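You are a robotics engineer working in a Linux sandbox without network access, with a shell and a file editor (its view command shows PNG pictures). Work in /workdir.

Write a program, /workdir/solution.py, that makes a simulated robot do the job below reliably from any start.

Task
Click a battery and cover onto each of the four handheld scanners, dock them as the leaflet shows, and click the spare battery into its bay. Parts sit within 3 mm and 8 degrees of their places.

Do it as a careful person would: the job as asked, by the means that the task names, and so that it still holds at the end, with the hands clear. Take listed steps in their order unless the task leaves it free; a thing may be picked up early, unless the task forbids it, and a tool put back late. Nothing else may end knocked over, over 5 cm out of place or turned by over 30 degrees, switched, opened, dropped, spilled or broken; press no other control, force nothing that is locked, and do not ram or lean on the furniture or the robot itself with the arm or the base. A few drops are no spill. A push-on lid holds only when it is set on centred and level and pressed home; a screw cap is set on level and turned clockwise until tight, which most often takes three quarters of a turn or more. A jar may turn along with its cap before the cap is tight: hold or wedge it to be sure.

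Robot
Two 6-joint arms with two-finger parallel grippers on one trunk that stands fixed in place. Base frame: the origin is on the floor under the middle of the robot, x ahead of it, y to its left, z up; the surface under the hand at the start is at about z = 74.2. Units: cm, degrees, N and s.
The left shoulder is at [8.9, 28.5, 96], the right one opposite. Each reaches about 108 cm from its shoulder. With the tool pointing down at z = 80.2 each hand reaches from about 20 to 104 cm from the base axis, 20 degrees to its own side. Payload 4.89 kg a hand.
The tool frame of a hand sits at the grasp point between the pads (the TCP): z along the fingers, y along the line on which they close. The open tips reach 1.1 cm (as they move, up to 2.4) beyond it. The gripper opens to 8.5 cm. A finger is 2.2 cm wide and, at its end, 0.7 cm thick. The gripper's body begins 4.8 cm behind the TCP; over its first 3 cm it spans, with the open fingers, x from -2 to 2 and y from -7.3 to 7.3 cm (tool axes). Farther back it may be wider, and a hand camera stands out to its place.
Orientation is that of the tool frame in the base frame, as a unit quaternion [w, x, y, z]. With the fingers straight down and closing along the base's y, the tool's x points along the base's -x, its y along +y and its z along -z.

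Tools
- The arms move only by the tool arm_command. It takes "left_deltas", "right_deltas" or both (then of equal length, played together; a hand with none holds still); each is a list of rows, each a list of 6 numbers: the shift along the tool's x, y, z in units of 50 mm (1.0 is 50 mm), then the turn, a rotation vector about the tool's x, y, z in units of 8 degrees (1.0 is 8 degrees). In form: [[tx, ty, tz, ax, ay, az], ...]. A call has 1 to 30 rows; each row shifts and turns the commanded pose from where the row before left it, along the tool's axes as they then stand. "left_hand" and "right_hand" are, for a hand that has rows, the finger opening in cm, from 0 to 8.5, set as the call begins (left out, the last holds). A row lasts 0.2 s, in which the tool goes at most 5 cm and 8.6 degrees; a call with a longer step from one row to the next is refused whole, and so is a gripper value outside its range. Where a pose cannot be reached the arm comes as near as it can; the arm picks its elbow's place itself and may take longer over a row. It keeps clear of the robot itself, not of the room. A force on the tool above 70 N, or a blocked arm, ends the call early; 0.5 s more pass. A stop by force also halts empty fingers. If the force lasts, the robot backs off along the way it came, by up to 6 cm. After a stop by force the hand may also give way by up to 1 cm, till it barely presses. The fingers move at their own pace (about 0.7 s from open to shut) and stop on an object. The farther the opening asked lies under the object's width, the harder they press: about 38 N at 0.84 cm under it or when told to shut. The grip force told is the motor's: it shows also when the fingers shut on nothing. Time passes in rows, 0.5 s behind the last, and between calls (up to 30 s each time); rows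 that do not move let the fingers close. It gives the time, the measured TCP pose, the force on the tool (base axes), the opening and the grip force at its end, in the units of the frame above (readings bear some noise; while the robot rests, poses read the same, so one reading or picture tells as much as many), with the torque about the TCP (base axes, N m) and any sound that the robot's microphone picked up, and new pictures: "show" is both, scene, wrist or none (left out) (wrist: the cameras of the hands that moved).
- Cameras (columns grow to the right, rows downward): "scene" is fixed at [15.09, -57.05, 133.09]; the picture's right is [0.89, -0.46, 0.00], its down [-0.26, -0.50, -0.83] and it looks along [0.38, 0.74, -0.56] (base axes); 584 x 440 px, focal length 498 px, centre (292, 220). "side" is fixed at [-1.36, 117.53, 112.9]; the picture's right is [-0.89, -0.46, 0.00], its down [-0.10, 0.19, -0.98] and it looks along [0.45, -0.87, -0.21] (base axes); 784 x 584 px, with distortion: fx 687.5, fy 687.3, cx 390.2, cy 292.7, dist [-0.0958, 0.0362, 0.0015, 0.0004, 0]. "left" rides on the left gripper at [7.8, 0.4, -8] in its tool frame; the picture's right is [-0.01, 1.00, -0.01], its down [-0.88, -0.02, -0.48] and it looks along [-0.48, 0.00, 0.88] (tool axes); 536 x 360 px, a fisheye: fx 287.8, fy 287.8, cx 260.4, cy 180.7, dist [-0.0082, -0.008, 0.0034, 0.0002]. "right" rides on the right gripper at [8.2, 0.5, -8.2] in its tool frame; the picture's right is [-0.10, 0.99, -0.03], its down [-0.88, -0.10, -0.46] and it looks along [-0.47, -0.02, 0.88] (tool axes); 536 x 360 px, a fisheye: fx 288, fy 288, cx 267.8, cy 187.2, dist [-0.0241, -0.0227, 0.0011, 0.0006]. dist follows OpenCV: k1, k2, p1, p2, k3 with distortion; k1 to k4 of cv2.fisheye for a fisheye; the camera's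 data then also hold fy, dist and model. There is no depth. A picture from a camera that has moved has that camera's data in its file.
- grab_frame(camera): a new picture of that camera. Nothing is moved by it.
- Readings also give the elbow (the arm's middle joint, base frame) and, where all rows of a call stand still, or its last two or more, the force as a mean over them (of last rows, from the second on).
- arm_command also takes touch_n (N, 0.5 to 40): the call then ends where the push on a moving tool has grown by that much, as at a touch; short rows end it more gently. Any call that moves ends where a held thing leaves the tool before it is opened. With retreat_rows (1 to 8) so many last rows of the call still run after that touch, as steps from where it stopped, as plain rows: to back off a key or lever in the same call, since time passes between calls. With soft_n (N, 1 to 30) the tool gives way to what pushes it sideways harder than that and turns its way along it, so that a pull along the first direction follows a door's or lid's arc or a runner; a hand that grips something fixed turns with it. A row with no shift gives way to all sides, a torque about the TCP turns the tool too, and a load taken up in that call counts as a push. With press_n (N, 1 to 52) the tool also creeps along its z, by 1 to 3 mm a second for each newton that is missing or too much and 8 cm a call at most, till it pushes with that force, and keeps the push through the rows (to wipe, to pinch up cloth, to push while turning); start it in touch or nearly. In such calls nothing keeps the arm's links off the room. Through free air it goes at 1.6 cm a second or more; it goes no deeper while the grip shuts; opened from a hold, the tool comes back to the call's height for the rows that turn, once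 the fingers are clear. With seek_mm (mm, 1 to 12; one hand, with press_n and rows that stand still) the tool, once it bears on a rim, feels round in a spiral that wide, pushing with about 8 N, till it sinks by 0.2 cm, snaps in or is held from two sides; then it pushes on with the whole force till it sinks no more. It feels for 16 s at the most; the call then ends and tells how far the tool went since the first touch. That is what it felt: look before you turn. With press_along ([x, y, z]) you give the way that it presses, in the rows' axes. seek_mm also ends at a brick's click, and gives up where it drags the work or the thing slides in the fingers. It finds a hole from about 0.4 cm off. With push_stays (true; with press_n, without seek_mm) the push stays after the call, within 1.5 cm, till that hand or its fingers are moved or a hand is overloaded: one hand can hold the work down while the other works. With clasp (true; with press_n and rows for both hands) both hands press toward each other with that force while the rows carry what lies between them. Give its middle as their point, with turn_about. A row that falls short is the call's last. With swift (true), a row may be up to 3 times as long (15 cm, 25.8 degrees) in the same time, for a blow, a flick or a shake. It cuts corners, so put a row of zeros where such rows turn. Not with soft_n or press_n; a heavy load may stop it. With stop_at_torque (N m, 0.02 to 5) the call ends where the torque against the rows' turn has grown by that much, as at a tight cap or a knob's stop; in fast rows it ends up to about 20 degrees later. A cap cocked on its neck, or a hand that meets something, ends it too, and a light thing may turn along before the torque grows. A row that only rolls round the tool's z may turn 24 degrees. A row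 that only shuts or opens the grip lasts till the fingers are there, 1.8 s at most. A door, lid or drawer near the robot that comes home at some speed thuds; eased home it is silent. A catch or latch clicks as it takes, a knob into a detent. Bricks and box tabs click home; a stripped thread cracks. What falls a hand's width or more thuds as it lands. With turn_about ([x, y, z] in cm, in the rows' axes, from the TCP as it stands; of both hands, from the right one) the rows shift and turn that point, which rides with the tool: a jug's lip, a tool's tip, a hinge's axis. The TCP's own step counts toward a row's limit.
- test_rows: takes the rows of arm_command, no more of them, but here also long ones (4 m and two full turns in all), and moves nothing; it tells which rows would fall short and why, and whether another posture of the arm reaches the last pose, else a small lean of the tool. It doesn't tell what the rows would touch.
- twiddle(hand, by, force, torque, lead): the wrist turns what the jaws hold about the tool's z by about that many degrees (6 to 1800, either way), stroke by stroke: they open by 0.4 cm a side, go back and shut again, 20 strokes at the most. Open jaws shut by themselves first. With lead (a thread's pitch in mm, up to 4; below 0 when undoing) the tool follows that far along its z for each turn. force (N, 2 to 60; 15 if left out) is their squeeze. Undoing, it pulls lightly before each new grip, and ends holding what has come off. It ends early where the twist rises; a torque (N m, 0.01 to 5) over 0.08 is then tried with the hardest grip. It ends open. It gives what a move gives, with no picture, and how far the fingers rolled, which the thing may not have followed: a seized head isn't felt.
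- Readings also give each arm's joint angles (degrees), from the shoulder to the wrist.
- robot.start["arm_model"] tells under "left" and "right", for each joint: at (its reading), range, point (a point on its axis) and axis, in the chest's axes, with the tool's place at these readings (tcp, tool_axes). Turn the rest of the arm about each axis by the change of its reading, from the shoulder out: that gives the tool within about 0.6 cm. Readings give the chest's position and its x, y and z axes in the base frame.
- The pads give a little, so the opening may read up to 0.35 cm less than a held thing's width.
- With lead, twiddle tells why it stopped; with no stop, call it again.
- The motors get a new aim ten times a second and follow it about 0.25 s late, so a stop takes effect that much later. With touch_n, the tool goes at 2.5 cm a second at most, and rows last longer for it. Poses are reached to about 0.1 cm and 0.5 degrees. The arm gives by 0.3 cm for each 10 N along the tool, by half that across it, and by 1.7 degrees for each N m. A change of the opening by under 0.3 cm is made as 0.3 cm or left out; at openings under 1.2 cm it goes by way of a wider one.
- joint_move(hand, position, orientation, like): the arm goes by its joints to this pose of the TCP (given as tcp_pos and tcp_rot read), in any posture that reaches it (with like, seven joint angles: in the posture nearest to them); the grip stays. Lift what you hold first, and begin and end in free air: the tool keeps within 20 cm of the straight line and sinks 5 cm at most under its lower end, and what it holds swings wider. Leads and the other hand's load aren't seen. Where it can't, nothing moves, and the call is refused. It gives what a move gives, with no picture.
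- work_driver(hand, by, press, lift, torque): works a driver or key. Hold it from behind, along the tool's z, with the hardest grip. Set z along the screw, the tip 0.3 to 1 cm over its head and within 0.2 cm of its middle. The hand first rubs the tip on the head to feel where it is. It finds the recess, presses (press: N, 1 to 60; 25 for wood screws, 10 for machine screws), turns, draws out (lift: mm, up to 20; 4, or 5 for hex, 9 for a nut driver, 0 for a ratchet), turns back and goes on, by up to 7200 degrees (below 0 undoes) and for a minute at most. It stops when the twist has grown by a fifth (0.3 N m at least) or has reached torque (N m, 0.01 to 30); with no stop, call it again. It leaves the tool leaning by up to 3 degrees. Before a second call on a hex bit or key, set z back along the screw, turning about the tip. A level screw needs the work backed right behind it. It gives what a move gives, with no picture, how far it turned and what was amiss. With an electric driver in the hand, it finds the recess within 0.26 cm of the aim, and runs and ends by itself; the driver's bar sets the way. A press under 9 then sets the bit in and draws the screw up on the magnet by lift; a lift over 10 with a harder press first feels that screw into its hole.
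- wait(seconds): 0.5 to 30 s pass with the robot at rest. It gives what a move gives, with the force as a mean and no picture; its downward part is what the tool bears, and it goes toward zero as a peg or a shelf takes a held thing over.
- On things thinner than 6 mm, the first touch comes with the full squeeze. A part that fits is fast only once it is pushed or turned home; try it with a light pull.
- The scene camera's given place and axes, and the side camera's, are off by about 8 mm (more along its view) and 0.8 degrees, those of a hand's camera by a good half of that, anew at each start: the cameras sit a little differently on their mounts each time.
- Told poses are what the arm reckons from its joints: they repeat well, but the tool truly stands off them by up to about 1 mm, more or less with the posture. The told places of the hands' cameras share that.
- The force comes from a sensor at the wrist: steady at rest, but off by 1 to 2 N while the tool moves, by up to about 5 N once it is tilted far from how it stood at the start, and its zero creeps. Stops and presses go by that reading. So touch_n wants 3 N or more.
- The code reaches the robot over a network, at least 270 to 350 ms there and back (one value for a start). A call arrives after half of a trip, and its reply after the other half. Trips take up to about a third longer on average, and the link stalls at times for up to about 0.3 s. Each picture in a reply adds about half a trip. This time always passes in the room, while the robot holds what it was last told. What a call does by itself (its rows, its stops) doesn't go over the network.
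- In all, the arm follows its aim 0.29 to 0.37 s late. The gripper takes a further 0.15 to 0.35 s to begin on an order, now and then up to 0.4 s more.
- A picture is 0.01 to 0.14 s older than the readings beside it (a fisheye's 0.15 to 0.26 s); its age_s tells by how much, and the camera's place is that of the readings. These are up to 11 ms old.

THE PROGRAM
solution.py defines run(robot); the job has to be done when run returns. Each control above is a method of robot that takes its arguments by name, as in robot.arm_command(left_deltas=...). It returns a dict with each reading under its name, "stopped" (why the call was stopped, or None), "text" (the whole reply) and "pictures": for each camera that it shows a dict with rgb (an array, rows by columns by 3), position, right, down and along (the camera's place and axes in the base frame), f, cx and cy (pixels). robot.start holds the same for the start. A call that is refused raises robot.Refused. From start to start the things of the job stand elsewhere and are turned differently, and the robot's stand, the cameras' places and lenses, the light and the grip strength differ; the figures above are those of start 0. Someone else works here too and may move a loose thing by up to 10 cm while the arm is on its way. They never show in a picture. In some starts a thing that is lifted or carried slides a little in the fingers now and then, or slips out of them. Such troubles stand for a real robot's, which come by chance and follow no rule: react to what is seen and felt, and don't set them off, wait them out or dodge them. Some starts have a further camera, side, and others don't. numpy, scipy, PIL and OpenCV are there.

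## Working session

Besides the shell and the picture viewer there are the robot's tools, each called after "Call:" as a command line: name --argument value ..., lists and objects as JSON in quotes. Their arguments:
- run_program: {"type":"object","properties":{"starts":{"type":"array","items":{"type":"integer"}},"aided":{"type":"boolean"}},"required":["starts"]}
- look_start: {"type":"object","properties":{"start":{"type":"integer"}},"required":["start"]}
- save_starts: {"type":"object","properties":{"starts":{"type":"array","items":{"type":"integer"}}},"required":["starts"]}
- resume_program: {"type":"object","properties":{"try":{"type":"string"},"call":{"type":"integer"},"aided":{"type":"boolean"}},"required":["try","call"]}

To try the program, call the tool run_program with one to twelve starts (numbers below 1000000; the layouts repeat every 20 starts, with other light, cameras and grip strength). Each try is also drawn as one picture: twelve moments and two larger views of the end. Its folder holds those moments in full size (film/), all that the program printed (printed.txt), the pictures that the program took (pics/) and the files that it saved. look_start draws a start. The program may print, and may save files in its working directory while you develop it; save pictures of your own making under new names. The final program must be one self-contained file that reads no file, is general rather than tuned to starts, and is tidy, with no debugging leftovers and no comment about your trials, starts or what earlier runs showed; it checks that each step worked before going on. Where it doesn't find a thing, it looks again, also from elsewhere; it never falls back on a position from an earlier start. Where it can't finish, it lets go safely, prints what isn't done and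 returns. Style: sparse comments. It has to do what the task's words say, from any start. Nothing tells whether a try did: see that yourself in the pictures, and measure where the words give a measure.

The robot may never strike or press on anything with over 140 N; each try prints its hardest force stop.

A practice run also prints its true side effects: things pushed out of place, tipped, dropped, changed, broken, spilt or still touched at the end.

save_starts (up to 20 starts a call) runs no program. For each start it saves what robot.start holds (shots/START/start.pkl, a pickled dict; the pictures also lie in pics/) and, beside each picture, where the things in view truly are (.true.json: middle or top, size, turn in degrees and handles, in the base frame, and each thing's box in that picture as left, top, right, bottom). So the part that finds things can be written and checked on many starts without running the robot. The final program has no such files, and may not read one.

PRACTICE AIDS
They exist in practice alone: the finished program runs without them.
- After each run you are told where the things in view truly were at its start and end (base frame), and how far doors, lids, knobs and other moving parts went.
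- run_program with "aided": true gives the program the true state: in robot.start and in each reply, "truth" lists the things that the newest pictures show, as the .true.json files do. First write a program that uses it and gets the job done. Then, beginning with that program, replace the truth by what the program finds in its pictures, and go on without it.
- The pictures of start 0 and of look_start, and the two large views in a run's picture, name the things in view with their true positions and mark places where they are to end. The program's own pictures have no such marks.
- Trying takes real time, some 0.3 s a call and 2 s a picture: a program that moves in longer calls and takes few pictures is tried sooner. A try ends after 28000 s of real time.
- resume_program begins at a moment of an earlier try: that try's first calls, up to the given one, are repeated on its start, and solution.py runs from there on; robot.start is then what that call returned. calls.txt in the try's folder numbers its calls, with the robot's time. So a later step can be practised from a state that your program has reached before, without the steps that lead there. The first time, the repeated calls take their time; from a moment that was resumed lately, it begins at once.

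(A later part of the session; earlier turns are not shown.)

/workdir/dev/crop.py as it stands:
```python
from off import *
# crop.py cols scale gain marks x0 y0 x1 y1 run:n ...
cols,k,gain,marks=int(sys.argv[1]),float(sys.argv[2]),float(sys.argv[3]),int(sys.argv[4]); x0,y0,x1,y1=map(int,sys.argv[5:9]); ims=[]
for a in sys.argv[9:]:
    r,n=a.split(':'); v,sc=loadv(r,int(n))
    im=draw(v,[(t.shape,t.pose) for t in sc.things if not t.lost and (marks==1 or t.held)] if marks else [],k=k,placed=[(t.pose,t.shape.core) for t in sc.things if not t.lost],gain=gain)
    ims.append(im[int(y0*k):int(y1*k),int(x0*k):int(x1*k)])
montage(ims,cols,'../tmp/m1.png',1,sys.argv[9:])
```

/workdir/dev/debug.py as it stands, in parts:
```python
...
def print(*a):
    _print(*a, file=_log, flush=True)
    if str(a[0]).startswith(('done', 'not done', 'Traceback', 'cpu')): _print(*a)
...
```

Call:
run_program --starts '[240,242,243,244,245,246,247,250]' --aided true

```text
start 240: the program ran to its end; ended at 907 s after 346 calls; force stops 0; side effects: none; picture: runs/025_start240/film.png
truly, at the start (base frame, cm): charging dock middle [65.8, 8.7, 76.3], turned -88.0 degrees; handheld scanner middle [38.2, 33.9, 75.3], turned -3.0 degrees; handheld scanner middle [43.9, 12.9, 75.3], turned -58.0 degrees; handheld scanner middle [45.5, 1.6, 75.3], turned -84.0 degrees; handheld scanner middle [48.2, -11.1, 75.3], turned -79.0 degrees; scanner battery middle [67.8, 39.5, 74.8], turned 29.0 degrees; scanner battery middle [47.3, 38.6, 74.8], turned -11.0 degrees; scanner battery middle [55.3, -22.2, 74.8], turned 20.0 degrees; scanner battery middle [77.1, 3.8, 74.8], turned -161.0 degrees; scanner battery middle [45.3, 29.4, 74.8], turned 83.0 degrees; battery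 cover middle [46.1, -22.3, 75.0], turned -4.0 degrees; battery cover middle [58.3, 32.5, 75.0], turned 158.0 degrees; battery cover middle [64.5, -18.2, 75.0], turned 28.0 degrees; battery cover middle [58.7, 44.7, 75.0], turned 63.0 degrees; orange plug middle [63.9, 50.6, 74.8], turned -108.0 degrees; orange lead middle [50.0, 52.1, 74.5]
truly, at the end (base frame, cm): charging dock middle [65.8, 8.7, 76.3], turned -88.0 degrees; handheld scanner middle [69.8, -4.4, 83.0], turned 92.0 degrees; handheld scanner middle [55.9, 4.6, 75.3], turned -176.0 degrees; handheld scanner middle [68.9, 22.1, 83.0], turned 92.0 degrees; handheld scanner middle [70.0, 4.4, 83.0], turned 92.0 degrees; scanner battery middle [67.8, 39.5, 74.8], turned 29.0 degrees; scanner battery middle [56.0, 4.0, 76.6], turned 4.0 degrees; scanner battery middle [71.4, 4.5, 83.4], turned -88.0 degrees; scanner battery middle [71.2, -4.3, 83.6], turned -88.0 degrees; scanner battery middle [70.2, 22.1, 83.6], turned -88.0 degrees; battery cover middle [71.6, 4.5, 83.4], turned -88.0 degrees; battery cover middle [56.0, 4.0, 76.8], turned -177.0 degrees; battery cover middle [70.4, 22.1, 83.6], turned -88.0 degrees; battery cover middle [71.4, -4.3, 83.6], turned -88.0 degrees; orange lead middle [47.2, 54.5, 74.5]; small parcel middle [55.6, -43.3, 78.7], turned -73.0 degrees
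not done: 1 scanners to dock, 4 scanners to check in the dock, 1 spare battery to stow
cpu 87 calls 346 pics 79 clock 906.7

start 242: the program ran to its end; ended at 2542 s after 876 calls; force stops 0; side effects: none; picture: runs/025_start242/film.png
truly, at the start (base frame, cm): charging dock middle [76.5, 20.3, 76.6], turned -91.0 degrees; handheld scanner middle [55.7, 31.0, 75.6], turned -66.0 degrees; handheld scanner middle [59.0, 23.2, 75.6], turned -73.0 degrees; handheld scanner middle [59.1, 15.3, 75.6], turned -78.0 degrees; handheld scanner middle [59.9, 2.1, 75.6], turned -108.0 degrees; scanner battery middle [61.3, 50.5, 75.2], turned 138.0 degrees; scanner battery middle [50.3, 50.3, 75.2], turned 25.0 degrees; scanner battery middle [79.8, -1.9, 75.2], turned -103.0 degrees; scanner battery middle [55.2, 41.6, 75.2], turned -80.0 degrees; scanner battery middle [66.4, -7.7, 75.2], turned -15.0 degrees; battery cover middle [58.6, -8.4, 75.3], turned 148.0 degrees; battery cover middle [80.7, 44.1, 75.3], turned -100.0 degrees; battery cover middle [87.5, 24.3, 75.3], turned 166.0 degrees; battery cover middle [92.0, -5.4, 75.3], turned 163.0 degrees; small parcel middle [65.1, -24.6, 78.5], turned -70.0 degrees; orange plug middle [48.5, 58.0, 75.1], turned -69.0 degrees
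truly, at the end (base frame, cm): 
not done: 1 covers to fit, 4 scanners to dock, 4 scanners to check in the dock, 1 spare battery to stow
cpu 314 calls 876 pics 350 clock 2541.8

start 243: the program ran to its end; ended at 746 s after 283 calls; force stops 0; side effects: none; picture: runs/025_start243/film.png
truly, at the start (base frame, cm): charging dock middle [75.6, 14.0, 75.6], turned -78.0 degrees; handheld scanner middle [52.4, 27.7, 74.6], turned -86.0 degrees; handheld scanner middle [57.9, 15.1, 74.6], turned -80.0 degrees; handheld scanner middle [57.1, 5.7, 74.6], turned -76.0 degrees; handheld scanner middle [62.5, -2.8, 74.6], turned -76.0 degrees; scanner battery middle [58.2, 41.3, 74.2], turned 26.0 degrees; scanner battery middle [68.9, 40.5, 74.2], turned 77.0 degrees; scanner battery middle [56.3, -13.1, 74.2], turned -170.0 degrees; scanner battery middle [45.9, 40.6, 74.2], turned -173.0 degrees; scanner battery middle [84.8, 26.7, 74.2], turned -168.0 degrees; battery cover middle [71.0, -10.5, 74.3], turned -43.0 degrees; battery cover middle [68.9, 49.0, 74.3], turned -132.0 degrees; battery cover middle [95.8, -16.5, 74.3], turned -161.0 degrees; battery cover middle [88.5, -7.8, 74.3], turned 3.0 degrees; small parcel middle [68.1, -31.7, 77.5], turned -79.0 degrees; orange plug middle [48.8, 51.9, 74.1], turned -40.0 degrees
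truly, at the end (base frame, cm): charging dock middle [75.6, 14.0, 75.6], turned -78.0 degrees; handheld scanner middle [52.4, 27.8, 74.6], turned -86.0 degrees; handheld scanner middle [57.9, 15.5, 74.6], turned -78.0 degrees; handheld scanner middle [57.3, 5.0, 74.6], turned -80.0 degrees; handheld scanner middle [62.4, -2.9, 74.6], turned -76.0 degrees; scanner battery middle [58.5, 15.7, 76.0], turned -78.0 degrees; scanner battery middle [57.9, 5.1, 76.0], turned -80.0 degrees; scanner battery middle [63.0, -2.8, 76.0], turned -76.0 degrees; scanner battery middle [53.0, 27.8, 76.0], turned 94.0 degrees; scanner battery middle [58.4, -17.4, 74.2], turned 120.0 degrees; battery cover middle [63.0, -2.8, 76.2], turned 104.0 degrees; battery cover middle [63.2, -13.6, 75.0], turned -60.0 degrees; battery cover middle [58.5, 15.7, 76.2], turned 102.0 degrees; battery cover middle [53.0, 27.8, 76.2], turned -86.0 degrees; orange plug middle [45.1, 57.7, 74.1], turned -107.0 degrees; orange plug middle [48.8, 51.9, 74.1], turned -40.0 degrees
not done: 1 covers to fit, 4 scanners to dock, 4 scanners to check in the dock, 1 spare battery to stow
cpu 62 calls 283 pics 60 clock 746.2

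start 244: the program ran to its end; ended at 993 s after 340 calls; force stops 0; side effects: none; picture: runs/025_start244/film.png
truly, at the start (base frame, cm): charging dock middle [72.4, -7.9, 76.7], turned -100.0 degrees; handheld scanner middle [59.2, 8.3, 75.7], turned -99.0 degrees; handheld scanner middle [55.7, 0.5, 75.7], turned -103.0 degrees; handheld scanner middle [54.1, -10.0, 75.7], turned -97.0 degrees; handheld scanner middle [53.6, -19.5, 75.7], turned -106.0 degrees; scanner battery middle [56.6, 23.2, 75.3], turned -179.0 degrees; scanner battery middle [55.4, -29.8, 75.3], turned 100.0 degrees; scanner battery middle [89.9, 19.8, 75.3], turned 107.0 degrees; scanner battery middle [86.1, -3.4, 75.3], turned 143.0 degrees; scanner battery middle [78.4, 22.0, 75.3], turned 166.0 degrees; battery cover middle [47.1, -25.4, 75.5], turned -100.0 degrees; battery cover middle [61.9, 18.2, 75.5], turned 163.0 degrees; battery cover middle [64.1, -37.5, 75.5], turned -31.0 degrees; battery cover middle [74.2, -38.3, 75.5], turned -152.0 degrees; small parcel middle [53.6, -49.5, 78.6], turned -103.0 degrees; small parcel middle [52.0, -57.4, 79.2], turned -102.0 degrees
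truly, at the end (base frame, cm): 
not done: 4 batteries to fit, 4 covers to fit, 4 scanners to dock, 4 scanners to check in the dock, 1 spare battery to stow
cpu 91 calls 340 pics 131 clock 992.4

start 245: the program ran to its end; ended at 559 s after 213 calls; force stops 0; side effects: none; picture: runs/025_start245/film.png
truly, at the start (base frame, cm): charging dock middle [73.7, -24.8, 75.7], turned -102.0 degrees; handheld scanner middle [60.0, -7.9, 74.7], turned 64.0 degrees; handheld scanner middle [56.9, -17.2, 74.7], turned -108.0 degrees; handheld scanner middle [55.5, -25.8, 74.7], turned -113.0 degrees; handheld scanner middle [53.2, -36.0, 74.7], turned -94.0 degrees; scanner battery middle [85.4, -28.0, 74.2], turned -30.0 degrees; scanner battery middle [58.6, 2.3, 74.2], turned -113.0 degrees; scanner battery middle [69.9, 9.3, 74.2], turned 40.0 degrees; scanner battery middle [65.9, -51.3, 74.2], turned -164.0 degrees; scanner battery middle [91.9, -6.6, 74.2], turned 163.0 degrees; battery cover middle [74.5, -0.8, 74.4], turned 4.0 degrees; battery cover middle [57.8, -47.5, 74.4], turned 17.0 degrees; battery cover middle [81.6, -44.8, 74.4], turned -179.0 degrees; battery cover middle [45.8, -51.4, 74.4], turned -128.0 degrees; small parcel middle [51.0, -65.6, 77.6], turned -99.0 degrees; orange plug middle [63.7, 16.6, 74.2], turned -98.0 degrees
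truly, at the end (base frame, cm): charging dock middle [73.7, -24.8, 75.7], turned -102.0 degrees; handheld scanner middle [60.1, -7.9, 74.7], turned 64.0 degrees; handheld scanner middle [57.0, -17.3, 74.7], turned -108.0 degrees; handheld scanner middle [55.6, -25.9, 74.7], turned -113.0 degrees; handheld scanner middle [53.3, -36.1, 74.7], turned -94.0 degrees; scanner battery middle [56.1, -26.1, 76.1], turned -113.0 degrees; scanner battery middle [57.6, -17.5, 76.1], turned -108.0 degrees; scanner battery middle [59.5, -7.6, 76.1], turned -116.0 degrees; scanner battery middle [53.9, -36.1, 76.1], turned 86.0 degrees; scanner battery middle [91.9, -6.6, 74.2], turned 163.0 degrees; battery cover middle [59.5, -7.6, 76.3], turned 64.0 degrees; battery cover middle [56.1, -26.1, 76.3], turned -113.0 degrees; battery cover middle [58.7, 2.9, 74.4], turned -89.0 degrees; battery cover middle [53.9, -36.1, 76.3], turned -94.0 degrees; small parcel middle [51.0, -65.6, 77.6], turned -99.0 degrees; small parcel middle [50.0, -73.6, 78.2], turned -98.0 degrees
not done: 1 covers to fit, 4 scanners to dock, 4 scanners to check in the dock, 1 spare battery to stow
cpu 56 calls 213 pics 51 clock 558.6

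start 246: the program ran to its end; ended at 1099 s after 378 calls; force stops 0; side effects: none; picture: runs/025_start246/film.png
truly, at the start (base frame, cm): charging dock middle [63.6, 0.1, 75.2], turned -89.0 degrees; handheld scanner middle [45.6, 15.5, 74.2], turned -98.0 degrees; handheld scanner middle [46.8, 6.1, 74.2], turned -80.0 degrees; handheld scanner middle [47.9, -2.7, 74.2], turned -89.0 degrees; handheld scanner middle [47.4, -14.4, 74.2], turned -79.0 degrees; scanner battery middle [44.1, 23.5, 73.7], turned -1.0 degrees; scanner battery middle [78.0, -26.6, 73.7], turned 96.0 degrees; scanner battery middle [44.2, 31.2, 73.7], turned 119.0 degrees; scanner battery middle [75.0, 16.5, 73.7], turned -107.0 degrees; scanner battery middle [54.4, -21.8, 73.7], turned -164.0 degrees; battery cover middle [41.0, -25.9, 73.9], turned -149.0 degrees; battery cover middle [64.3, -28.6, 73.9], turned -49.0 degrees; battery cover middle [56.4, 29.5, 73.9], turned -136.0 degrees; battery cover middle [68.9, 29.9, 73.9], turned -119.0 degrees; small parcel middle [59.9, -43.4, 76.5], turned -89.0 degrees; small parcel middle [45.7, -41.7, 77.1], turned -90.0 degrees
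truly, at the end (base frame, cm): 
not done: 2 covers to fit, 4 scanners to dock, 4 scanners to check in the dock, 1 spare battery to stow
cpu 112 calls 378 pics 106 clock 1099.0

start 247: the program ran to its end; ended at 701 s after 267 calls; force stops 0; side effects: none; picture: runs/025_start247/film.png
truly, at the start (base frame, cm): charging dock middle [79.2, 0.1, 76.1], turned -84.0 degrees; handheld scanner middle [60.1, 17.5, 75.1], turned -100.0 degrees; handheld scanner middle [60.8, 5.7, 75.1], turned -72.0 degrees; handheld scanner middle [62.1, -6.0, 75.1], turned -80.0 degrees; handheld scanner middle [62.7, -15.9, 75.1], turned -73.0 degrees; scanner battery middle [64.8, 34.9, 74.6], turned -140.0 degrees; scanner battery middle [54.9, 32.3, 74.6], turned -37.0 degrees; scanner battery middle [59.9, -25.0, 74.6], turned -167.0 degrees; scanner battery middle [73.8, 33.6, 74.6], turned 167.0 degrees; scanner battery middle [88.4, 30.8, 74.6], turned -152.0 degrees; battery cover middle [80.0, 24.5, 74.8], turned 128.0 degrees; battery cover middle [67.8, -25.0, 74.8], turned 12.0 degrees; battery cover middle [82.1, -25.1, 74.8], turned 11.0 degrees; battery cover middle [94.2, -22.0, 74.8], turned -16.0 degrees; orange plug middle [56.2, 40.6, 74.6], turned -89.0 degrees; orange plug middle [55.8, 44.5, 74.6], turned -57.0 degrees
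truly, at the end (base frame, cm): charging dock middle [79.2, 0.1, 76.1], turned -84.0 degrees; handheld scanner middle [60.1, 17.5, 75.1], turned -100.0 degrees; handheld scanner middle [60.8, 5.6, 75.1], turned -72.0 degrees; handheld scanner middle [62.1, -6.1, 75.1], turned -80.0 degrees; handheld scanner middle [62.6, -15.9, 75.1], turned -73.0 degrees; scanner battery middle [54.3, 27.4, 74.7], turned -90.0 degrees; scanner battery middle [60.7, 17.4, 76.5], turned 80.0 degrees; scanner battery middle [63.2, -15.7, 76.5], turned 106.0 degrees; scanner battery middle [61.4, 5.8, 76.5], turned -72.0 degrees; scanner battery middle [62.6, -6.0, 76.5], turned 100.0 degrees; battery cover middle [60.7, 17.4, 76.7], turned -100.0 degrees; battery cover middle [63.2, -15.7, 76.7], turned 106.0 degrees; battery cover middle [58.3, -26.6, 74.8], turned -90.0 degrees; battery cover middle [62.6, -6.0, 76.7], turned -80.0 degrees; orange plug middle [49.7, 53.4, 74.6], turned 6.0 degrees; orange plug middle [53.3, 53.8, 74.6], turned 6.0 degrees
not done: 1 covers to fit, 4 scanners to dock, 4 scanners to check in the dock, 1 spare battery to stow
cpu 65 calls 267 pics 63 clock 700.9

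start 250: the program ran to its end; ended at 710 s after 276 calls; force stops 0; side effects: none; picture: runs/025_start250/film.png
truly, at the start (base frame, cm): charging dock middle [78.3, -7.2, 76.5], turned -92.0 degrees; handheld scanner middle [59.5, 14.9, 75.5], turned -90.0 degrees; handheld scanner middle [60.3, 3.9, 75.5], turned -98.0 degrees; handheld scanner middle [60.4, -8.2, 75.5], turned -72.0 degrees; handheld scanner middle [61.2, -16.8, 75.5], turned -80.0 degrees; scanner battery middle [55.2, 25.7, 75.0], turned -140.0 degrees; scanner battery middle [89.9, -0.2, 75.0], turned -126.0 degrees; scanner battery middle [83.4, -31.2, 75.0], turned -144.0 degrees; scanner battery middle [69.0, -36.0, 75.0], turned 3.0 degrees; scanner battery middle [89.6, 24.5, 75.0], turned -149.0 degrees; battery cover middle [64.5, 25.3, 75.2], turned 151.0 degrees; battery cover middle [56.0, -36.6, 75.2], turned -7.0 degrees; battery cover middle [92.2, -30.2, 75.2], turned 87.0 degrees; battery cover middle [76.4, 18.5, 75.2], turned 167.0 degrees; orange plug middle [58.6, 32.5, 75.0], turned -87.0 degrees; orange lead middle [72.7, 31.5, 74.8]
truly, at the end (base frame, cm): 
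not done: 4 scanners to dock, 4 scanners to check in the dock, 1 spare battery to stow
cpu 56 calls 276 pics 66 clock 710.1
```

```bash
cd /workdir/dev; cat > sm.py <<'E'
import sys,glob,re
# compact story of runs: sm.py GLOB [max lines]
for d in sorted(glob.glob('../runs/'+sys.argv[1])):
    out=[]
    for l in open(d+'/log.txt'):
        l=l.rstrip()
        if l.startswith('    TRACE'):
            m=re.match(r'\s+TRACE (\S+) at (\S+) (\w)\w+ (\w+)\S+ z (\S+) tilt (\d+)(?: err \[(.*)\] yaw (\S+) tilt (\S+))?',l)
            e=max(abs(float(x)) for x in m[7].split()) if m[7] else -1
            out.append(f"T({m[1]} {m[4][:3]} t{m[6]}/{m[9]} e{e:.1f})" if m[3]=='T' else f"F({m[1]})")
        elif l.startswith('['):
            k=l.split('] ')[1].split()[0]
            if k in ('retrieve','set_down','relocate','press_home','shove'): out.append(k[:3])
            elif k in('insert','pass_on','dock'): out.append(k[0])
        elif not l.startswith((' ','tilts','cpu')): out.append('DROP' if 'purpose' in l else '<'+l[:44]+'>')
    o=[]
    for x in out:
        if x.startswith('<') and x in o: x=x[:12]+'>'
        o.append(x)
    s=' '.join(o); n=int(sys.argv[2]) if len(sys.argv)>2 else 900
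    print(d[8:],s[:n],'...' if len(s)>n else '','\n')
E
python3 sm.py '025*' 800
```

```text
025_start240 i i i DROP T(v24-27 BAT t0/0 e0.1) i i i i DROP T(v39-42 COV t0/0 e0.1) i i DROP T(v48-51 COV t0/0 e0.1) i i p d DROP T(v61-64 COV t0/0 e0.1) p d p d p DROP T(v73-76 COV t0/0 e0.1) p d rel <no hand can take a scanner where it lies> rel <no hand can> rel <no hand can> rel <no hand can> rel <no hand can> rel <no hand can> rel <no hand can> rel <no hand can> rel <no hand can> rel <no hand can> rel <no hand can> rel <no hand can> rel <no hand can> rel <no hand can> <not done: 1 scanners to dock, 4 scanners to >  

025_start242 i i i DROP T(v22-25 BAT t180/35 e10.1) ret i set i i pre i DROP T(v35-38 COV t0/0 e3.0) i i DROP T(v44-47 COV t0/0 e14.5) i i DROP F(v53-54) F(v55-56) T(v58-61 COV t24/0 e12.4) ret i i DROP F(v66-69) F(v70-73) F(v80-81) <a cover is nowhere to be seen> F(v83-86) T(v87-90 COV t93/0 e33.9) ret <the left hand missed the cover> F(v92-95) F(v96-99) F(v101-104) F(v106-109) F(v110-113) <a cover is > F(v119-122) F(v123-126) F(v128-131) F(v133-136) F(v141-144) <a cover is > F(v146-149) F(v150-153) F(v156-159) F(v164-165) F(v166-169) <a cover is > F(v171-174) F(v175-178) F(v185-188) F(v189-192) <a cover is > F(v194-197) F(v198-201) F(v203-206) F(v212-215) F(v216-219) <a cover is > F(v221-224) F(v225-228) F(v230-233) F(v235-238) F(v243-244) <a cover is > F(v246-249) F(v250-253) F(v255-258) F(v260-263) ... 

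025_start243 i <the right hand missed the battery> i DROP T(v21-24 BAT t0/0 e0.2) i i i DROP T(v33-36 BAT t179/180 e0.0) ret i set T(v38-41 BAT t179/135 e1.1) ret i set i pre i i DROP T(v51-54 COV t171/172 e0.0) ret i set i i rel <no hand can take a cover where it lies> rel <no hand can> rel <no hand can> rel <no hand can> rel <no hand can> rel <no hand can> rel <no hand can> rel <no hand can> rel <no hand can> rel <no hand can> rel <no hand can> rel <no hand can> rel <no hand can> rel <no hand can> <not done: 1 covers to fit, 4 scanners to doc>  

025_start244 i DROP T(v16-19 BAT t179/23 e7.7) ret i set i DROP T(v22-25 BAT t178/180 e0.1) ret i set T(v27-30 BAT t178/180 e0.1) ret i set i DROP F(v33-36) <a battery is nowhere to be seen> F(v44-47) F(v54-57) <a battery i> F(v59-62) <a battery i> F(v70-73) <a battery i> F(v81-84) F(v91-94) <a battery i> F(v96-99) <a battery i> F(v107-110) <a battery i> F(v118-121) F(v128-131) <a battery i> <not done: 4 batteries to fit, 4 covers to fi>  

025_start245 i i i i DROP T(v25-28 BAT t108/108 e0.0) ret i set T(v30-33 BAT t0/0 e0.1) i i i i i DROP T(v48-51 COV t177/177 e0.1) ret i set rel <no hand can take a cover where it lies> rel <no hand can> rel <no hand can> rel <no hand can> rel <no hand can> rel <no hand can> rel <no hand can> rel <no hand can> rel <no hand can> rel <no hand can> rel <no hand can> rel <no hand can> <not done: 1 covers to fit, 4 scanners to doc>  

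025_start246 i DROP T(v18-21 BAT t0/0 e0.1) i DROP T(v24-27 BAT t0/0 e0.1) i <the left hand missed the battery> i i i i DROP T(v44-47 COV t130/130 e0.1) ret i set T(v49-52 COV t0/0 e0.1) i i DROP F(v58-61) F(v62-65) F(v72-73) <a cover is nowhere to be seen> F(v75-78) F(v79-82) T(v89-92 COV t179/180 e0.1) ret i set i i DROP T(v98-101 COV t176/32 e7.0) ret i set T(v103-106 COV t180/132 e1.4) ret i set rel <no hand can take a cover where it lies> rel <no hand can> rel <no hand can> rel <no hand can> rel <no hand can> rel <no hand can> rel <no hand can> rel <no hand can> rel <no hand can> rel <no hand can> rel <no hand can> <not done: 2 covers to fit, 4 scanners to doc>  

025_start247 i i i DROP T(v21-24 BAT t180/0 e10.1) ret i set i i i DROP T(v33-36 COV t0/0 e0.0) i i DROP T(v43-46 COV t0/0 e0.0) i i DROP T(v52-55 COV t179/180 e0.1) ret i set i DROP T(v58-61 COV t17/17 e0.0) ret i rel <no hand can take a cover where it lies> rel <no hand can> rel <no hand can> rel <no hand can> rel <no hand can> rel <no hand can> rel <no hand can> rel <no hand can> rel <no hand can> rel <no hand can> rel <no hand can> rel <no hand can> rel <no hand can> rel <no hand can> <not done: 1 covers to fit, 4 scanners to doc>  

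025_start250 i DROP T(v17-20 BAT t6/6 e0.1) ret i i DROP T(v25-28 BAT t157/180 e0.4) ret i set T(v30-33 BAT t179/180 e0.0) ret i set i DROP T(v36-39 BAT t0/0 e5.4) i i i i i i DROP T(v57-60 COV t0/0 e3.5) i i rel <no hand can take a battery where it lies> rel <no hand can> rel <no hand can> rel <no hand can> rel <no hand can> rel <no hand can> rel <no hand can> rel <no hand can> rel <no hand can> rel <no hand can> rel <no hand can> rel <no hand can> rel <no hand can> rel <no hand can> <not done: 4 scanners to dock, 4 scanners to >  
```

```bash
cd /workdir/runs; grep -A22 "TRACE v33" 025_start243/log.txt | cut -c1-150 | grep -v search; echo; grep -A12 "TRACE v48" 025_start245/log.txt | cut -c1-150
```

```text
    TRACE v33-36 at 59.4,10.5 True BATTERY(59.5,10.6,106) z 1.5 tilt 179 err [-0.    0.02 -0.02] yaw 0.4 tilt 180
[363s #136] retrieve BATTERY(59.5,10.6,106)
[363s #136] pick left BATTERY(59.5,10.6,106) grip(w5.6,p1.8,lean180,c1.5)
[383s #141] insert left [SCANNER(57.1,5.1,-80)]
[383s #141] set_down left
      #145 touch_n=4 z=76.43 F=[-1.0, 0.4, 0.5] op=5.6 heard=None 
[402s #147] hunt BATTERY(58.0,-12.6,-90)
[402s #147] inspect . 32.0 0
[412s #150] circle . 20.8
[412s #150] inspect . 20.8
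    TRACE v38-41 at 57.8,-13.1 True BATTERY(57.9,-12.8,-90) z 1.5 tilt 179 err [-0.06  0.29 -1.11] yaw -0.1 tilt 135
[432s #158] retrieve BATTERY(57.9,-12.8,-90)
[432s #158] pick right BATTERY(57.9,-12.8,-90) grip(w3.6,p1.8,lean180,c0.0)
[450s #163] insert right [SCANNER(57.2,5.0,-80)]
[450s #163] set_down right
      #166 touch_n=4 z=77.45 F=[0.1, 0.2, -0.7] op=3.6 heard=None 
[464s #168] pick left BATTERY(69.0,41.1,75) grip(w5.6,p1.8,lean0,c1.5)
    v42 confirm BATTERY(68.8,40.6,77) True sup 1.00 shown 1.00 err [-0.07  0.11 -0.17] yaw 0.4 tilt 0
[482s #175] insert left [SCANNER(57.2,5.0,-80)]
    v43 grip BATTERY shift [-0.02  0.03  0.03] turn [ 0.    0.16 -0.08] sup 1.00/1.00 shown 1.00 err [ 0.06 -0.   -0.06] yaw -0.2 tilt 0
    v43 confirm SCANNER(57.2,5.0,-80) True sup 0.96 shown 0.66 err [-0.01  0.04 -0.12] yaw -0.2 tilt 0

    TRACE v48-51 at 66.9,-28.2 True COVER(67.3,-28.2,139) z 3.4 tilt 177 err [-0.05 -0.01 -0.07] yaw 0.8 tilt 177
[517s #201] retrieve COVER(67.3,-28.2,139)
[517s #201] pick right COVER(67.3,-28.2,139) grip(w4.74,p1.8,lean180,c0.0)
[534s #206] insert right [LOADED(56.9,-17.3,-108)]
[534s #206] set_down right
      #209 touch_n=4 z=77.75 F=[0.3, 0.7, 2.8] op=4.72 heard=None 
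[550s #211] relocate COVER(60.3,2.9,90)
no hand can take a cover where it lies
[550s #211] relocate COVER(60.3,2.9,90)
no hand can take a cover where it lies
[550s #211] relocate COVER(60.3,2.9,90)
no hand can take a cover where it lies
[550s #211] relocate COVER(60.3,2.9,90)
```

```bash
cd /workdir/dev; export OMP_NUM_THREADS=1; grep -m1 relocate ../runs/025_start250/log.txt; grep -m1 relocate ../runs/025_start247/log.txt; grep -h "DROP" ../runs/025_start24[246]/log.txt | tr -d '\n'; python3 crop.py 3 1 1.6 1 40 0 500 330 025_start250:36 025_start244:32 025_start242:52 025_start242:65 025_start246:57 025_start246:89
```

```text
[702s #274] relocate BATTERY(55.9,-25.9,-60)
[692s #265] relocate COVER(59.5,-26.6,90)
    DROP BATTERY(59.1,39.1,-153) z 84.7    DROP COVER(58.5,-5.0,-176) z 83.1    DROP COVER(66.3,35.9,105) z 84.4    DROP COVER(77.4,22.6,-151) z 83.0    DROP COVER(66.4,16.5,35) z 84.5    DROP BATTERY(53.6,-23.0,-150) z 82.2    DROP BATTERY(54.6,-11.3,-98) z 82.6    DROP BATTERY(58.4,14.7,-39) z 83.4    DROP BATTERY(44.6,18.0,-40) z 82.5    DROP BATTERY(55.1,-22.5,30) z 81.9    DROP COVER(45.9,13.6,-95) z 80.8    DROP COVER(51.1,-6.9,-123) z 81.7    DROP COVER(48.5,-3.8,-89) z 80.3
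```

View /workdir/tmp/m1.png

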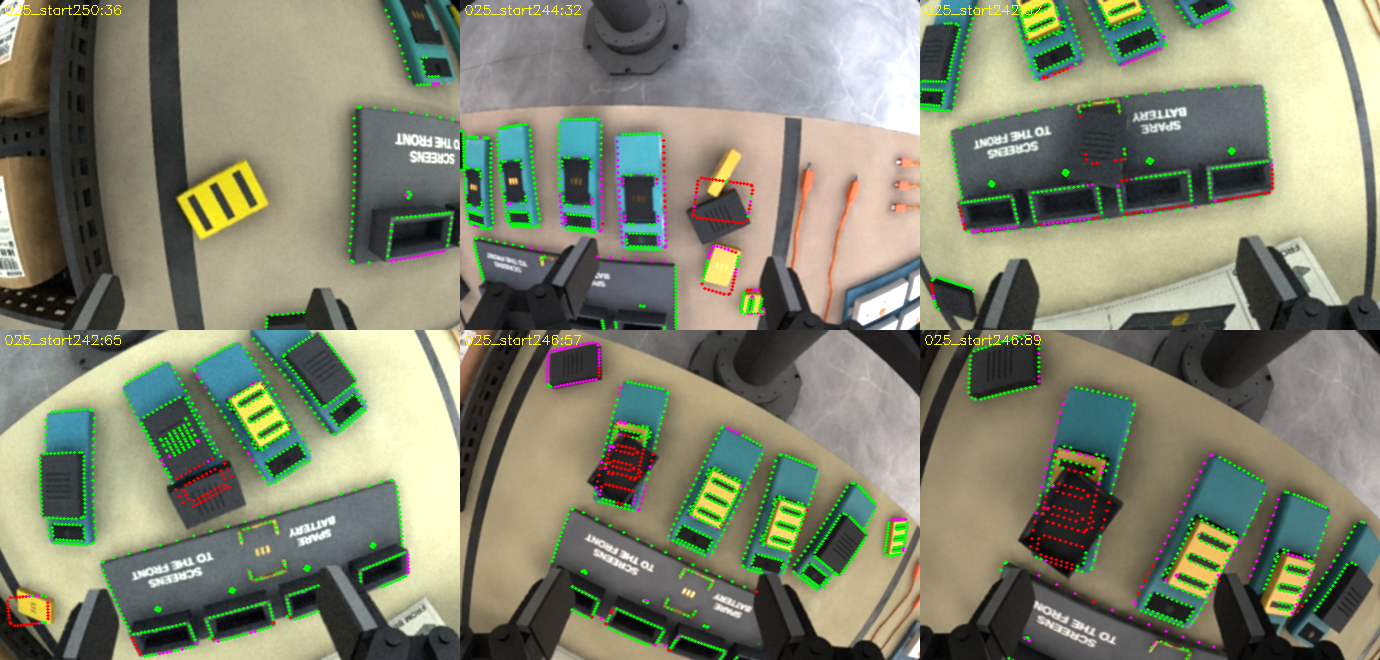

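```bash
cd /workdir/dev && wc -l src/* && cat src/0_head.py src/1_shapes.py
```

```text
   77 src/0_head.py
  213 src/1_shapes.py
  249 src/2_vision.py
  218 src/3_scene.py
  129 src/3b_trace.py
  281 src/4_arm.py
  586 src/5_job.py
 1753 total
"""Fit a battery and a cover to four scanners, dock them, and stow the spare battery.

Units are cm and degrees; poses are 4 x 4 matrices in the robot's base frame.
"""
import collections
import functools
import itertools

import cv2
import numpy as np
from scipy.optimize import linear_sum_assignment
from scipy.spatial.distance import cdist
from scipy.spatial.transform import Rotation

inv, norm = np.linalg.inv, np.linalg.norm
UP = np.array([0.0, 0.0, 1.0])


class Trouble(Exception):
    """A step did not work out; the job looks again and takes it up anew."""


def frame(x=0.0, y=0.0, z=0.0, yaw=0.0, pitch=0.0, roll=0.0):
    pose = np.eye(4)
    pose[:3, :3] = Rotation.from_euler("ZYX", [yaw, pitch, roll], degrees=True).as_matrix()
    pose[:3, 3] = x, y, z
    return pose


def lifted(pose, by):
    return frame(z=by) @ pose


def twist(step):
    """Pose of a shift (cm) and a rotation vector (rad)."""
    pose = np.eye(4)
    pose[:3, :3] = cv2.Rodrigues(np.array(step[3:6], float))[0]
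    pose[:3, 3] = step[:3]
    return pose


def apply(pose, points):
    return np.asarray(points, float) @ pose[:3, :3].T + pose[:3, 3]


def unit(v):
    return v / (norm(v, axis=-1, keepdims=True) + 1e-12)


def ramp(value, none, full):
    return np.clip((value - none) / (full - none), 0, 1)


def heading(pose):
    return np.degrees(np.arctan2(pose[1, 0], pose[0, 0]))


def turn_between(a, b):
    return np.degrees(cv2.Rodrigues(a[:3, :3].T @ b[:3, :3])[0].ravel())


def askew(a, b):
    """The angle between the lengths of two things, whichever way round they lie."""
    return np.degrees(np.arccos(min(abs(a[:3, 1] @ b[:3, 1]), 1.0)))


def apart(a, b):
    return norm(a[:3, 3] - b[:3, 3])


def cheapest(options):
    """The option with the least cost, which is its first entry."""
    return min(options, key=lambda option: option[0])


DOWN = frame(pitch=180)
NEVER = 1e3


# ---------------------------------------------------------------- what the things look like

YELLOW = np.array([0.5, 0.5, -1.0])
TEAL = np.array([-1.0, 0.5, 0.5])
BRIGHT = np.array([0.3, 0.5, 0.2])
GREEN = np.array([-0.7, 1.0, -0.3])
GREEN_BLUE = np.array([0.0, 0.6, 0.4])
AXES = np.eye(3)


class Shape:
    """A rigid kind of thing: solid blocks, visible edges and a template seen from above.

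    Its frame lies in the middle of the underside, with z up and y along its length.
    """

    def __init__(self, name, size, tint, symmetric=True):
        self.name, self.size, self.tint, self.symmetric = name, np.array(size), tint, symmetric
        self.kind, self.blocks, self.marks, self.patches = self, [], [], []

    def carrying(self, part, seat):
        """This shape with a part in its bay (an offset without a turn)."""
        both = Shape(self.name, self.size, self.tint, self.symmetric)
        both.kind, shift = self, seat[:3, 3]
        both.blocks = self.blocks + [(centre + shift, half) for centre, half in part.blocks]
        centre, half = both.blocks[-1]
        both.marks = [m for m in self.marks if (abs(m[:3] - centre) > half).any()]
        both.marks += [[*(m[:3] + shift), *m[3:]] for m in part.marks]
        both.patches = self.patches + [(shift, part.size, 0.0)]
        return both

    @property
    def core(self):
        """The blocks that can hide the shape's own edges."""
        centre, half = self.blocks[0]
        return [(centre, half - 0.3)] + self.blocks[1:]

    @property
    def inlays(self):
        """Thin blocks for the patches of another colour on its top."""
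        return [(np.r_[centre[:2], self.size[2]], np.r_[size[:2], 0.3] / 2 + 0.15) for centre, size, _ in self.patches]

    @property
    def middle(self):
        return frame(z=self.size[2] / 2)

    def flipped(self, **turn):
        """A turn about the shape's middle."""
        return self.middle @ frame(**turn) @ inv(self.middle)

    def skin(self, step):
        """Points on the blocks' faces, and their normals scaled by the area that each stands for."""
        samples = []
        for (centre, half), k, side in itertools.product(self.blocks, range(3), (-1, 1)):
            counts = np.where(AXES[k], 1, np.ceil(2 * half / step)).astype(int)
            area = 4 * half[k - 1] * half[k - 2] / counts.prod()
            for index in np.ndindex(*counts):
                place = np.where(AXES[k], side, (2 * np.array(index) + 1) / counts - 1)
                samples.append((centre + half * place, side * area * AXES[k]))
        points, normals = (np.array(column) for column in zip(*samples))
        outer = Solids([(np.eye(4), self.blocks)]).distance(points + 0.05 * unit(normals)) > 0
        return points[outer], normals[outer]

    def block(self, low, high):
        low, high = np.array(low, float), np.array(high, float)
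        self.blocks.append(((low + high) / 2, (high - low) / 2))

    def edge(self, a, b, face, out, tint, weight=1.0, detail=9.0, radius=None, line=False):
        """An edge across which `tint` falls toward `out`; with a radius, only on the outline."""
        a, b = np.array(a, float), np.array(b, float)
        count = int(np.clip(norm(b - a) / 0.45, 2, 18))
        for t in (np.arange(count) + 0.5) / count:
            self.marks.append([*(a + (b - a) * t), *unit(b - a), *face, *out, *tint,
                               weight, detail, -1 if radius is None else radius, line])

    def body(self, radius, weight=1.0, in_shade=0.25, foot=0.0):
        half = (self.size - foot * UP) / 2
        self.block(half * (-1, -1, 0), self.size * (0.5, 0.5, 1))
        for k, s, t in itertools.product(range(3), (-1, 1), (-1, 1)):
            face, out = s * AXES[k - 1], t * AXES[k - 2]
            middle = (half[2] + foot) * UP + (face + out) * (half - radius)
            span = AXES[k] * (half[k] - radius - 0.15)
            shaded = min(face[2], out[2]) < 0 or k == 2
            self.edge(middle - span, middle + span, face, out, self.tint,
                      weight * (in_shade if shaded else 1.0), radius=radius)

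    def panel(self, centre, size, tint, face=UP, level=None, **how):
        """A rectangle on a face in which `tint` is higher than around it."""
        centre, sides = np.array(centre, float), AXES[face == 0]
        for k, s in itertools.product(range(2), (-1, 1)):
            middle = centre + s * sides[k] * size[k] / 2
            span = sides[1 - k] * max(size[1 - k] / 2 - 0.2, 0.1)
            self.edge(middle - span, middle + span, face, s * sides[k], tint, **how)
        if level is not None:
            self.patches.append((centre, size, level))

    def brackets(self, centre, tint, inset=0.0, **how):
        """The four corner walls of a battery bay."""
        for sx, sy in itertools.product((-1, 1), repeat=2):
            corner = np.array(centre) + (sx * (2.1 - inset), sy * (3.1 - inset), 0)
            for k, out in ((0, sy * AXES[1]), (1, sx * AXES[0])):
                back = -(sx, sy)[k] * AXES[k]
                self.edge(corner + 0.25 * back, corner + 1.3 * back, UP, out, tint, **how)

    def template(self, scale, surround):
        margin = 0.9
        xs, ys = (np.arange(-n, n + 1) / scale for n in ((self.size[:2] / 2 + margin) * scale).astype(int))
        image = np.full((len(ys), len(xs)), surround, np.float32)
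        for centre, size, level in [((0, 0), self.size, 1.0)] + self.patches:
            inside = [np.clip((size[k] / 2 - abs(v - centre[k])) * scale + 0.5, 0, 1)
                      for k, v in enumerate((xs, ys))]
            image += np.outer(inside[1], inside[0]) * (level - image)
        return image


SCANNER_BAY = frame(0, 0.65, 1.88)
SPARE_BAY = frame(0, -2.9, 1.6)
POCKETS = [frame(x, 3.4, 1.4) for x in (-13.2, -4.4, 4.4, 13.2)]
DOCKED = [pocket @ frame(0, -0.93, 7.35, yaw=180, roll=90) for pocket in POCKETS]


def battery_shape():
    shape = Shape("battery", (3.6, 5.6, 1.3), YELLOW)
    shape.body(0.1, weight=0.6)
    for y in (-1.8, 0, 1.8):
        shape.panel((0, y, 1.32), (2.8, 0.6), -BRIGHT, level=0.0, detail=0.6)
    return shape


def cover_shape():
    shape = Shape("cover", (4.74, 6.74, 1.63), -BRIGHT)
    shape.body(0.05)
    for y in (-1.2, -0.6, 0, 0.6, 1.2):
        shape.panel((0, y, 1.69), (3.0, 0.25), -2.5 * BRIGHT, detail=0.25, weight=1.5 if abs(y) > 1 else 0.5)
    return shape


def scanner_shape():
    shape = Shape("scanner", (5.6, 14.7, 1.88), TEAL, symmetric=False)
    shape.body(0.3, foot=0.1)
    shape.panel((0, 5.95, 1.9), (4.2, 1.8), -GREEN_BLUE, level=0.2, detail=0.6)
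    shape.patches.append((SCANNER_BAY[:3, 3], (4.2, 6.2), 0.2))
    shape.brackets((0, 0.65, 2.1), -GREEN_BLUE, detail=0.7)
    shape.panel((0, 7.4, 1.1), (3.65, 1.1), -TEAL, face=AXES[1], detail=0.9)
    shape.panel((0, -1.78, 0), (1.9, 0.85), YELLOW, face=-UP, detail=0.85, weight=2.0)
    shape.panel((0, 0.03, 0.1), (4.87, 13.05), -TEAL, face=-UP, detail=0.4)
    return shape


def dock_shape():
    shape = Shape("dock", (35.9, 12.6, 1.6), -BRIGHT, symmetric=False)
    shape.body(0.35, in_shade=0.05)
    shape.brackets((0, -2.9, 1.69), 2 * YELLOW, inset=0.13, line=True, weight=3.0)
    for pocket in POCKETS:
        x, y, z = pocket[:3, 3]
        shape.block((x - 3.6, y - 1.85, z), (x + 3.6, y + 1.85, 4.2))
        shape.panel((x, y, 4.25), (6.84, 3.27), 3 * BRIGHT, line=True, detail=0.45)
        shape.panel((x, 0.6, 1.68), (0.48, 0.48), GREEN, detail=0.4, weight=0.5)
        shape.patches.append(((x, y), (6.4, 2.6), 1.3))
    shape.patches += [((-6, -3.2), (5.6, 2.3), 0.6), ((10, -3.2), (9.3, 2.3), 0.6)]
    return shape


BATTERY, COVER, SCANNER, DOCK = battery_shape(), cover_shape(), scanner_shape(), dock_shape()
LOADED, COVERED = SCANNER.carrying(BATTERY, SCANNER_BAY), SCANNER.carrying(COVER, SCANNER_BAY)
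STOCKED = DOCK.carrying(BATTERY, SPARE_BAY)
WANTED = {DOCK: 1, SCANNER: 4, BATTERY: 5, COVER: 4}


def tip_depth(opening):
    """How far the fingertips reach beyond the TCP."""
    return np.sqrt(33.05 - (opening / 2 - 0.55) ** 2) - 3.3


def gripper_blocks(opening):
    tip, inner = tip_depth(opening), opening / 2
    hand = Shape("gripper", (0, 0, 0), None)
    for s in (-1, 1):
        for half, y0, y1, z0, z1 in ((1.15, 0, 1.0, 1.6, 0), (1.15, 0, 1.7, 3.8, 1.6),
                                     (2.0, -0.3, 2.6, 5.2, 3.8), (2.0, -1.2, 4.4, 7.2, 5.2)):
            ys = sorted((s * (inner + y0), s * (inner + y1)))
            hand.block((-half, ys[0], tip - z0), (half, ys[1], tip - z1))
    hand.block((-3.8, -7.3, -16), (3.8, 7.3, -5.6))
    return hand.blocks


class Solids:
    """Oriented boxes, for clearance and line-of-sight questions."""

    def __init__(self, placed):
        boxes = [(pose[:3, :3], apply(pose, centre), half) for pose, blocks in placed for centre, half in blocks]
        self.axes, self.centres, self.halves = (np.array(column) for column in zip(*boxes))

    def local(self, points):
        return (points[None] - self.centres[:, None]) @ self.axes

    def distance(self, points):
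        q = abs(self.local(points)) - self.halves[:, None]
        return (norm(np.maximum(q, 0), axis=2) + np.minimum(q.max(2), 0)).min(0)

    def entries(self, eye, points):
        """For each box, the share of the way from the eye to each point that lies before it."""
        start = self.local(eye[None])
        way = self.local(points) - start + 1e-9
        half = self.halves[:, None] - 0.06
        a, b = (-half - start) / way, (half - start) / way
        enter, leave = np.minimum(a, b).max(2), np.maximum(a, b).min(2)
        return np.where((enter < leave) & (leave > 0), np.minimum(enter, 1), 1)

    def hide(self, eye, points):
        return self.entries(eye, points).min(0) < 1 - 0.25 / norm(points - eye, axis=1)
```

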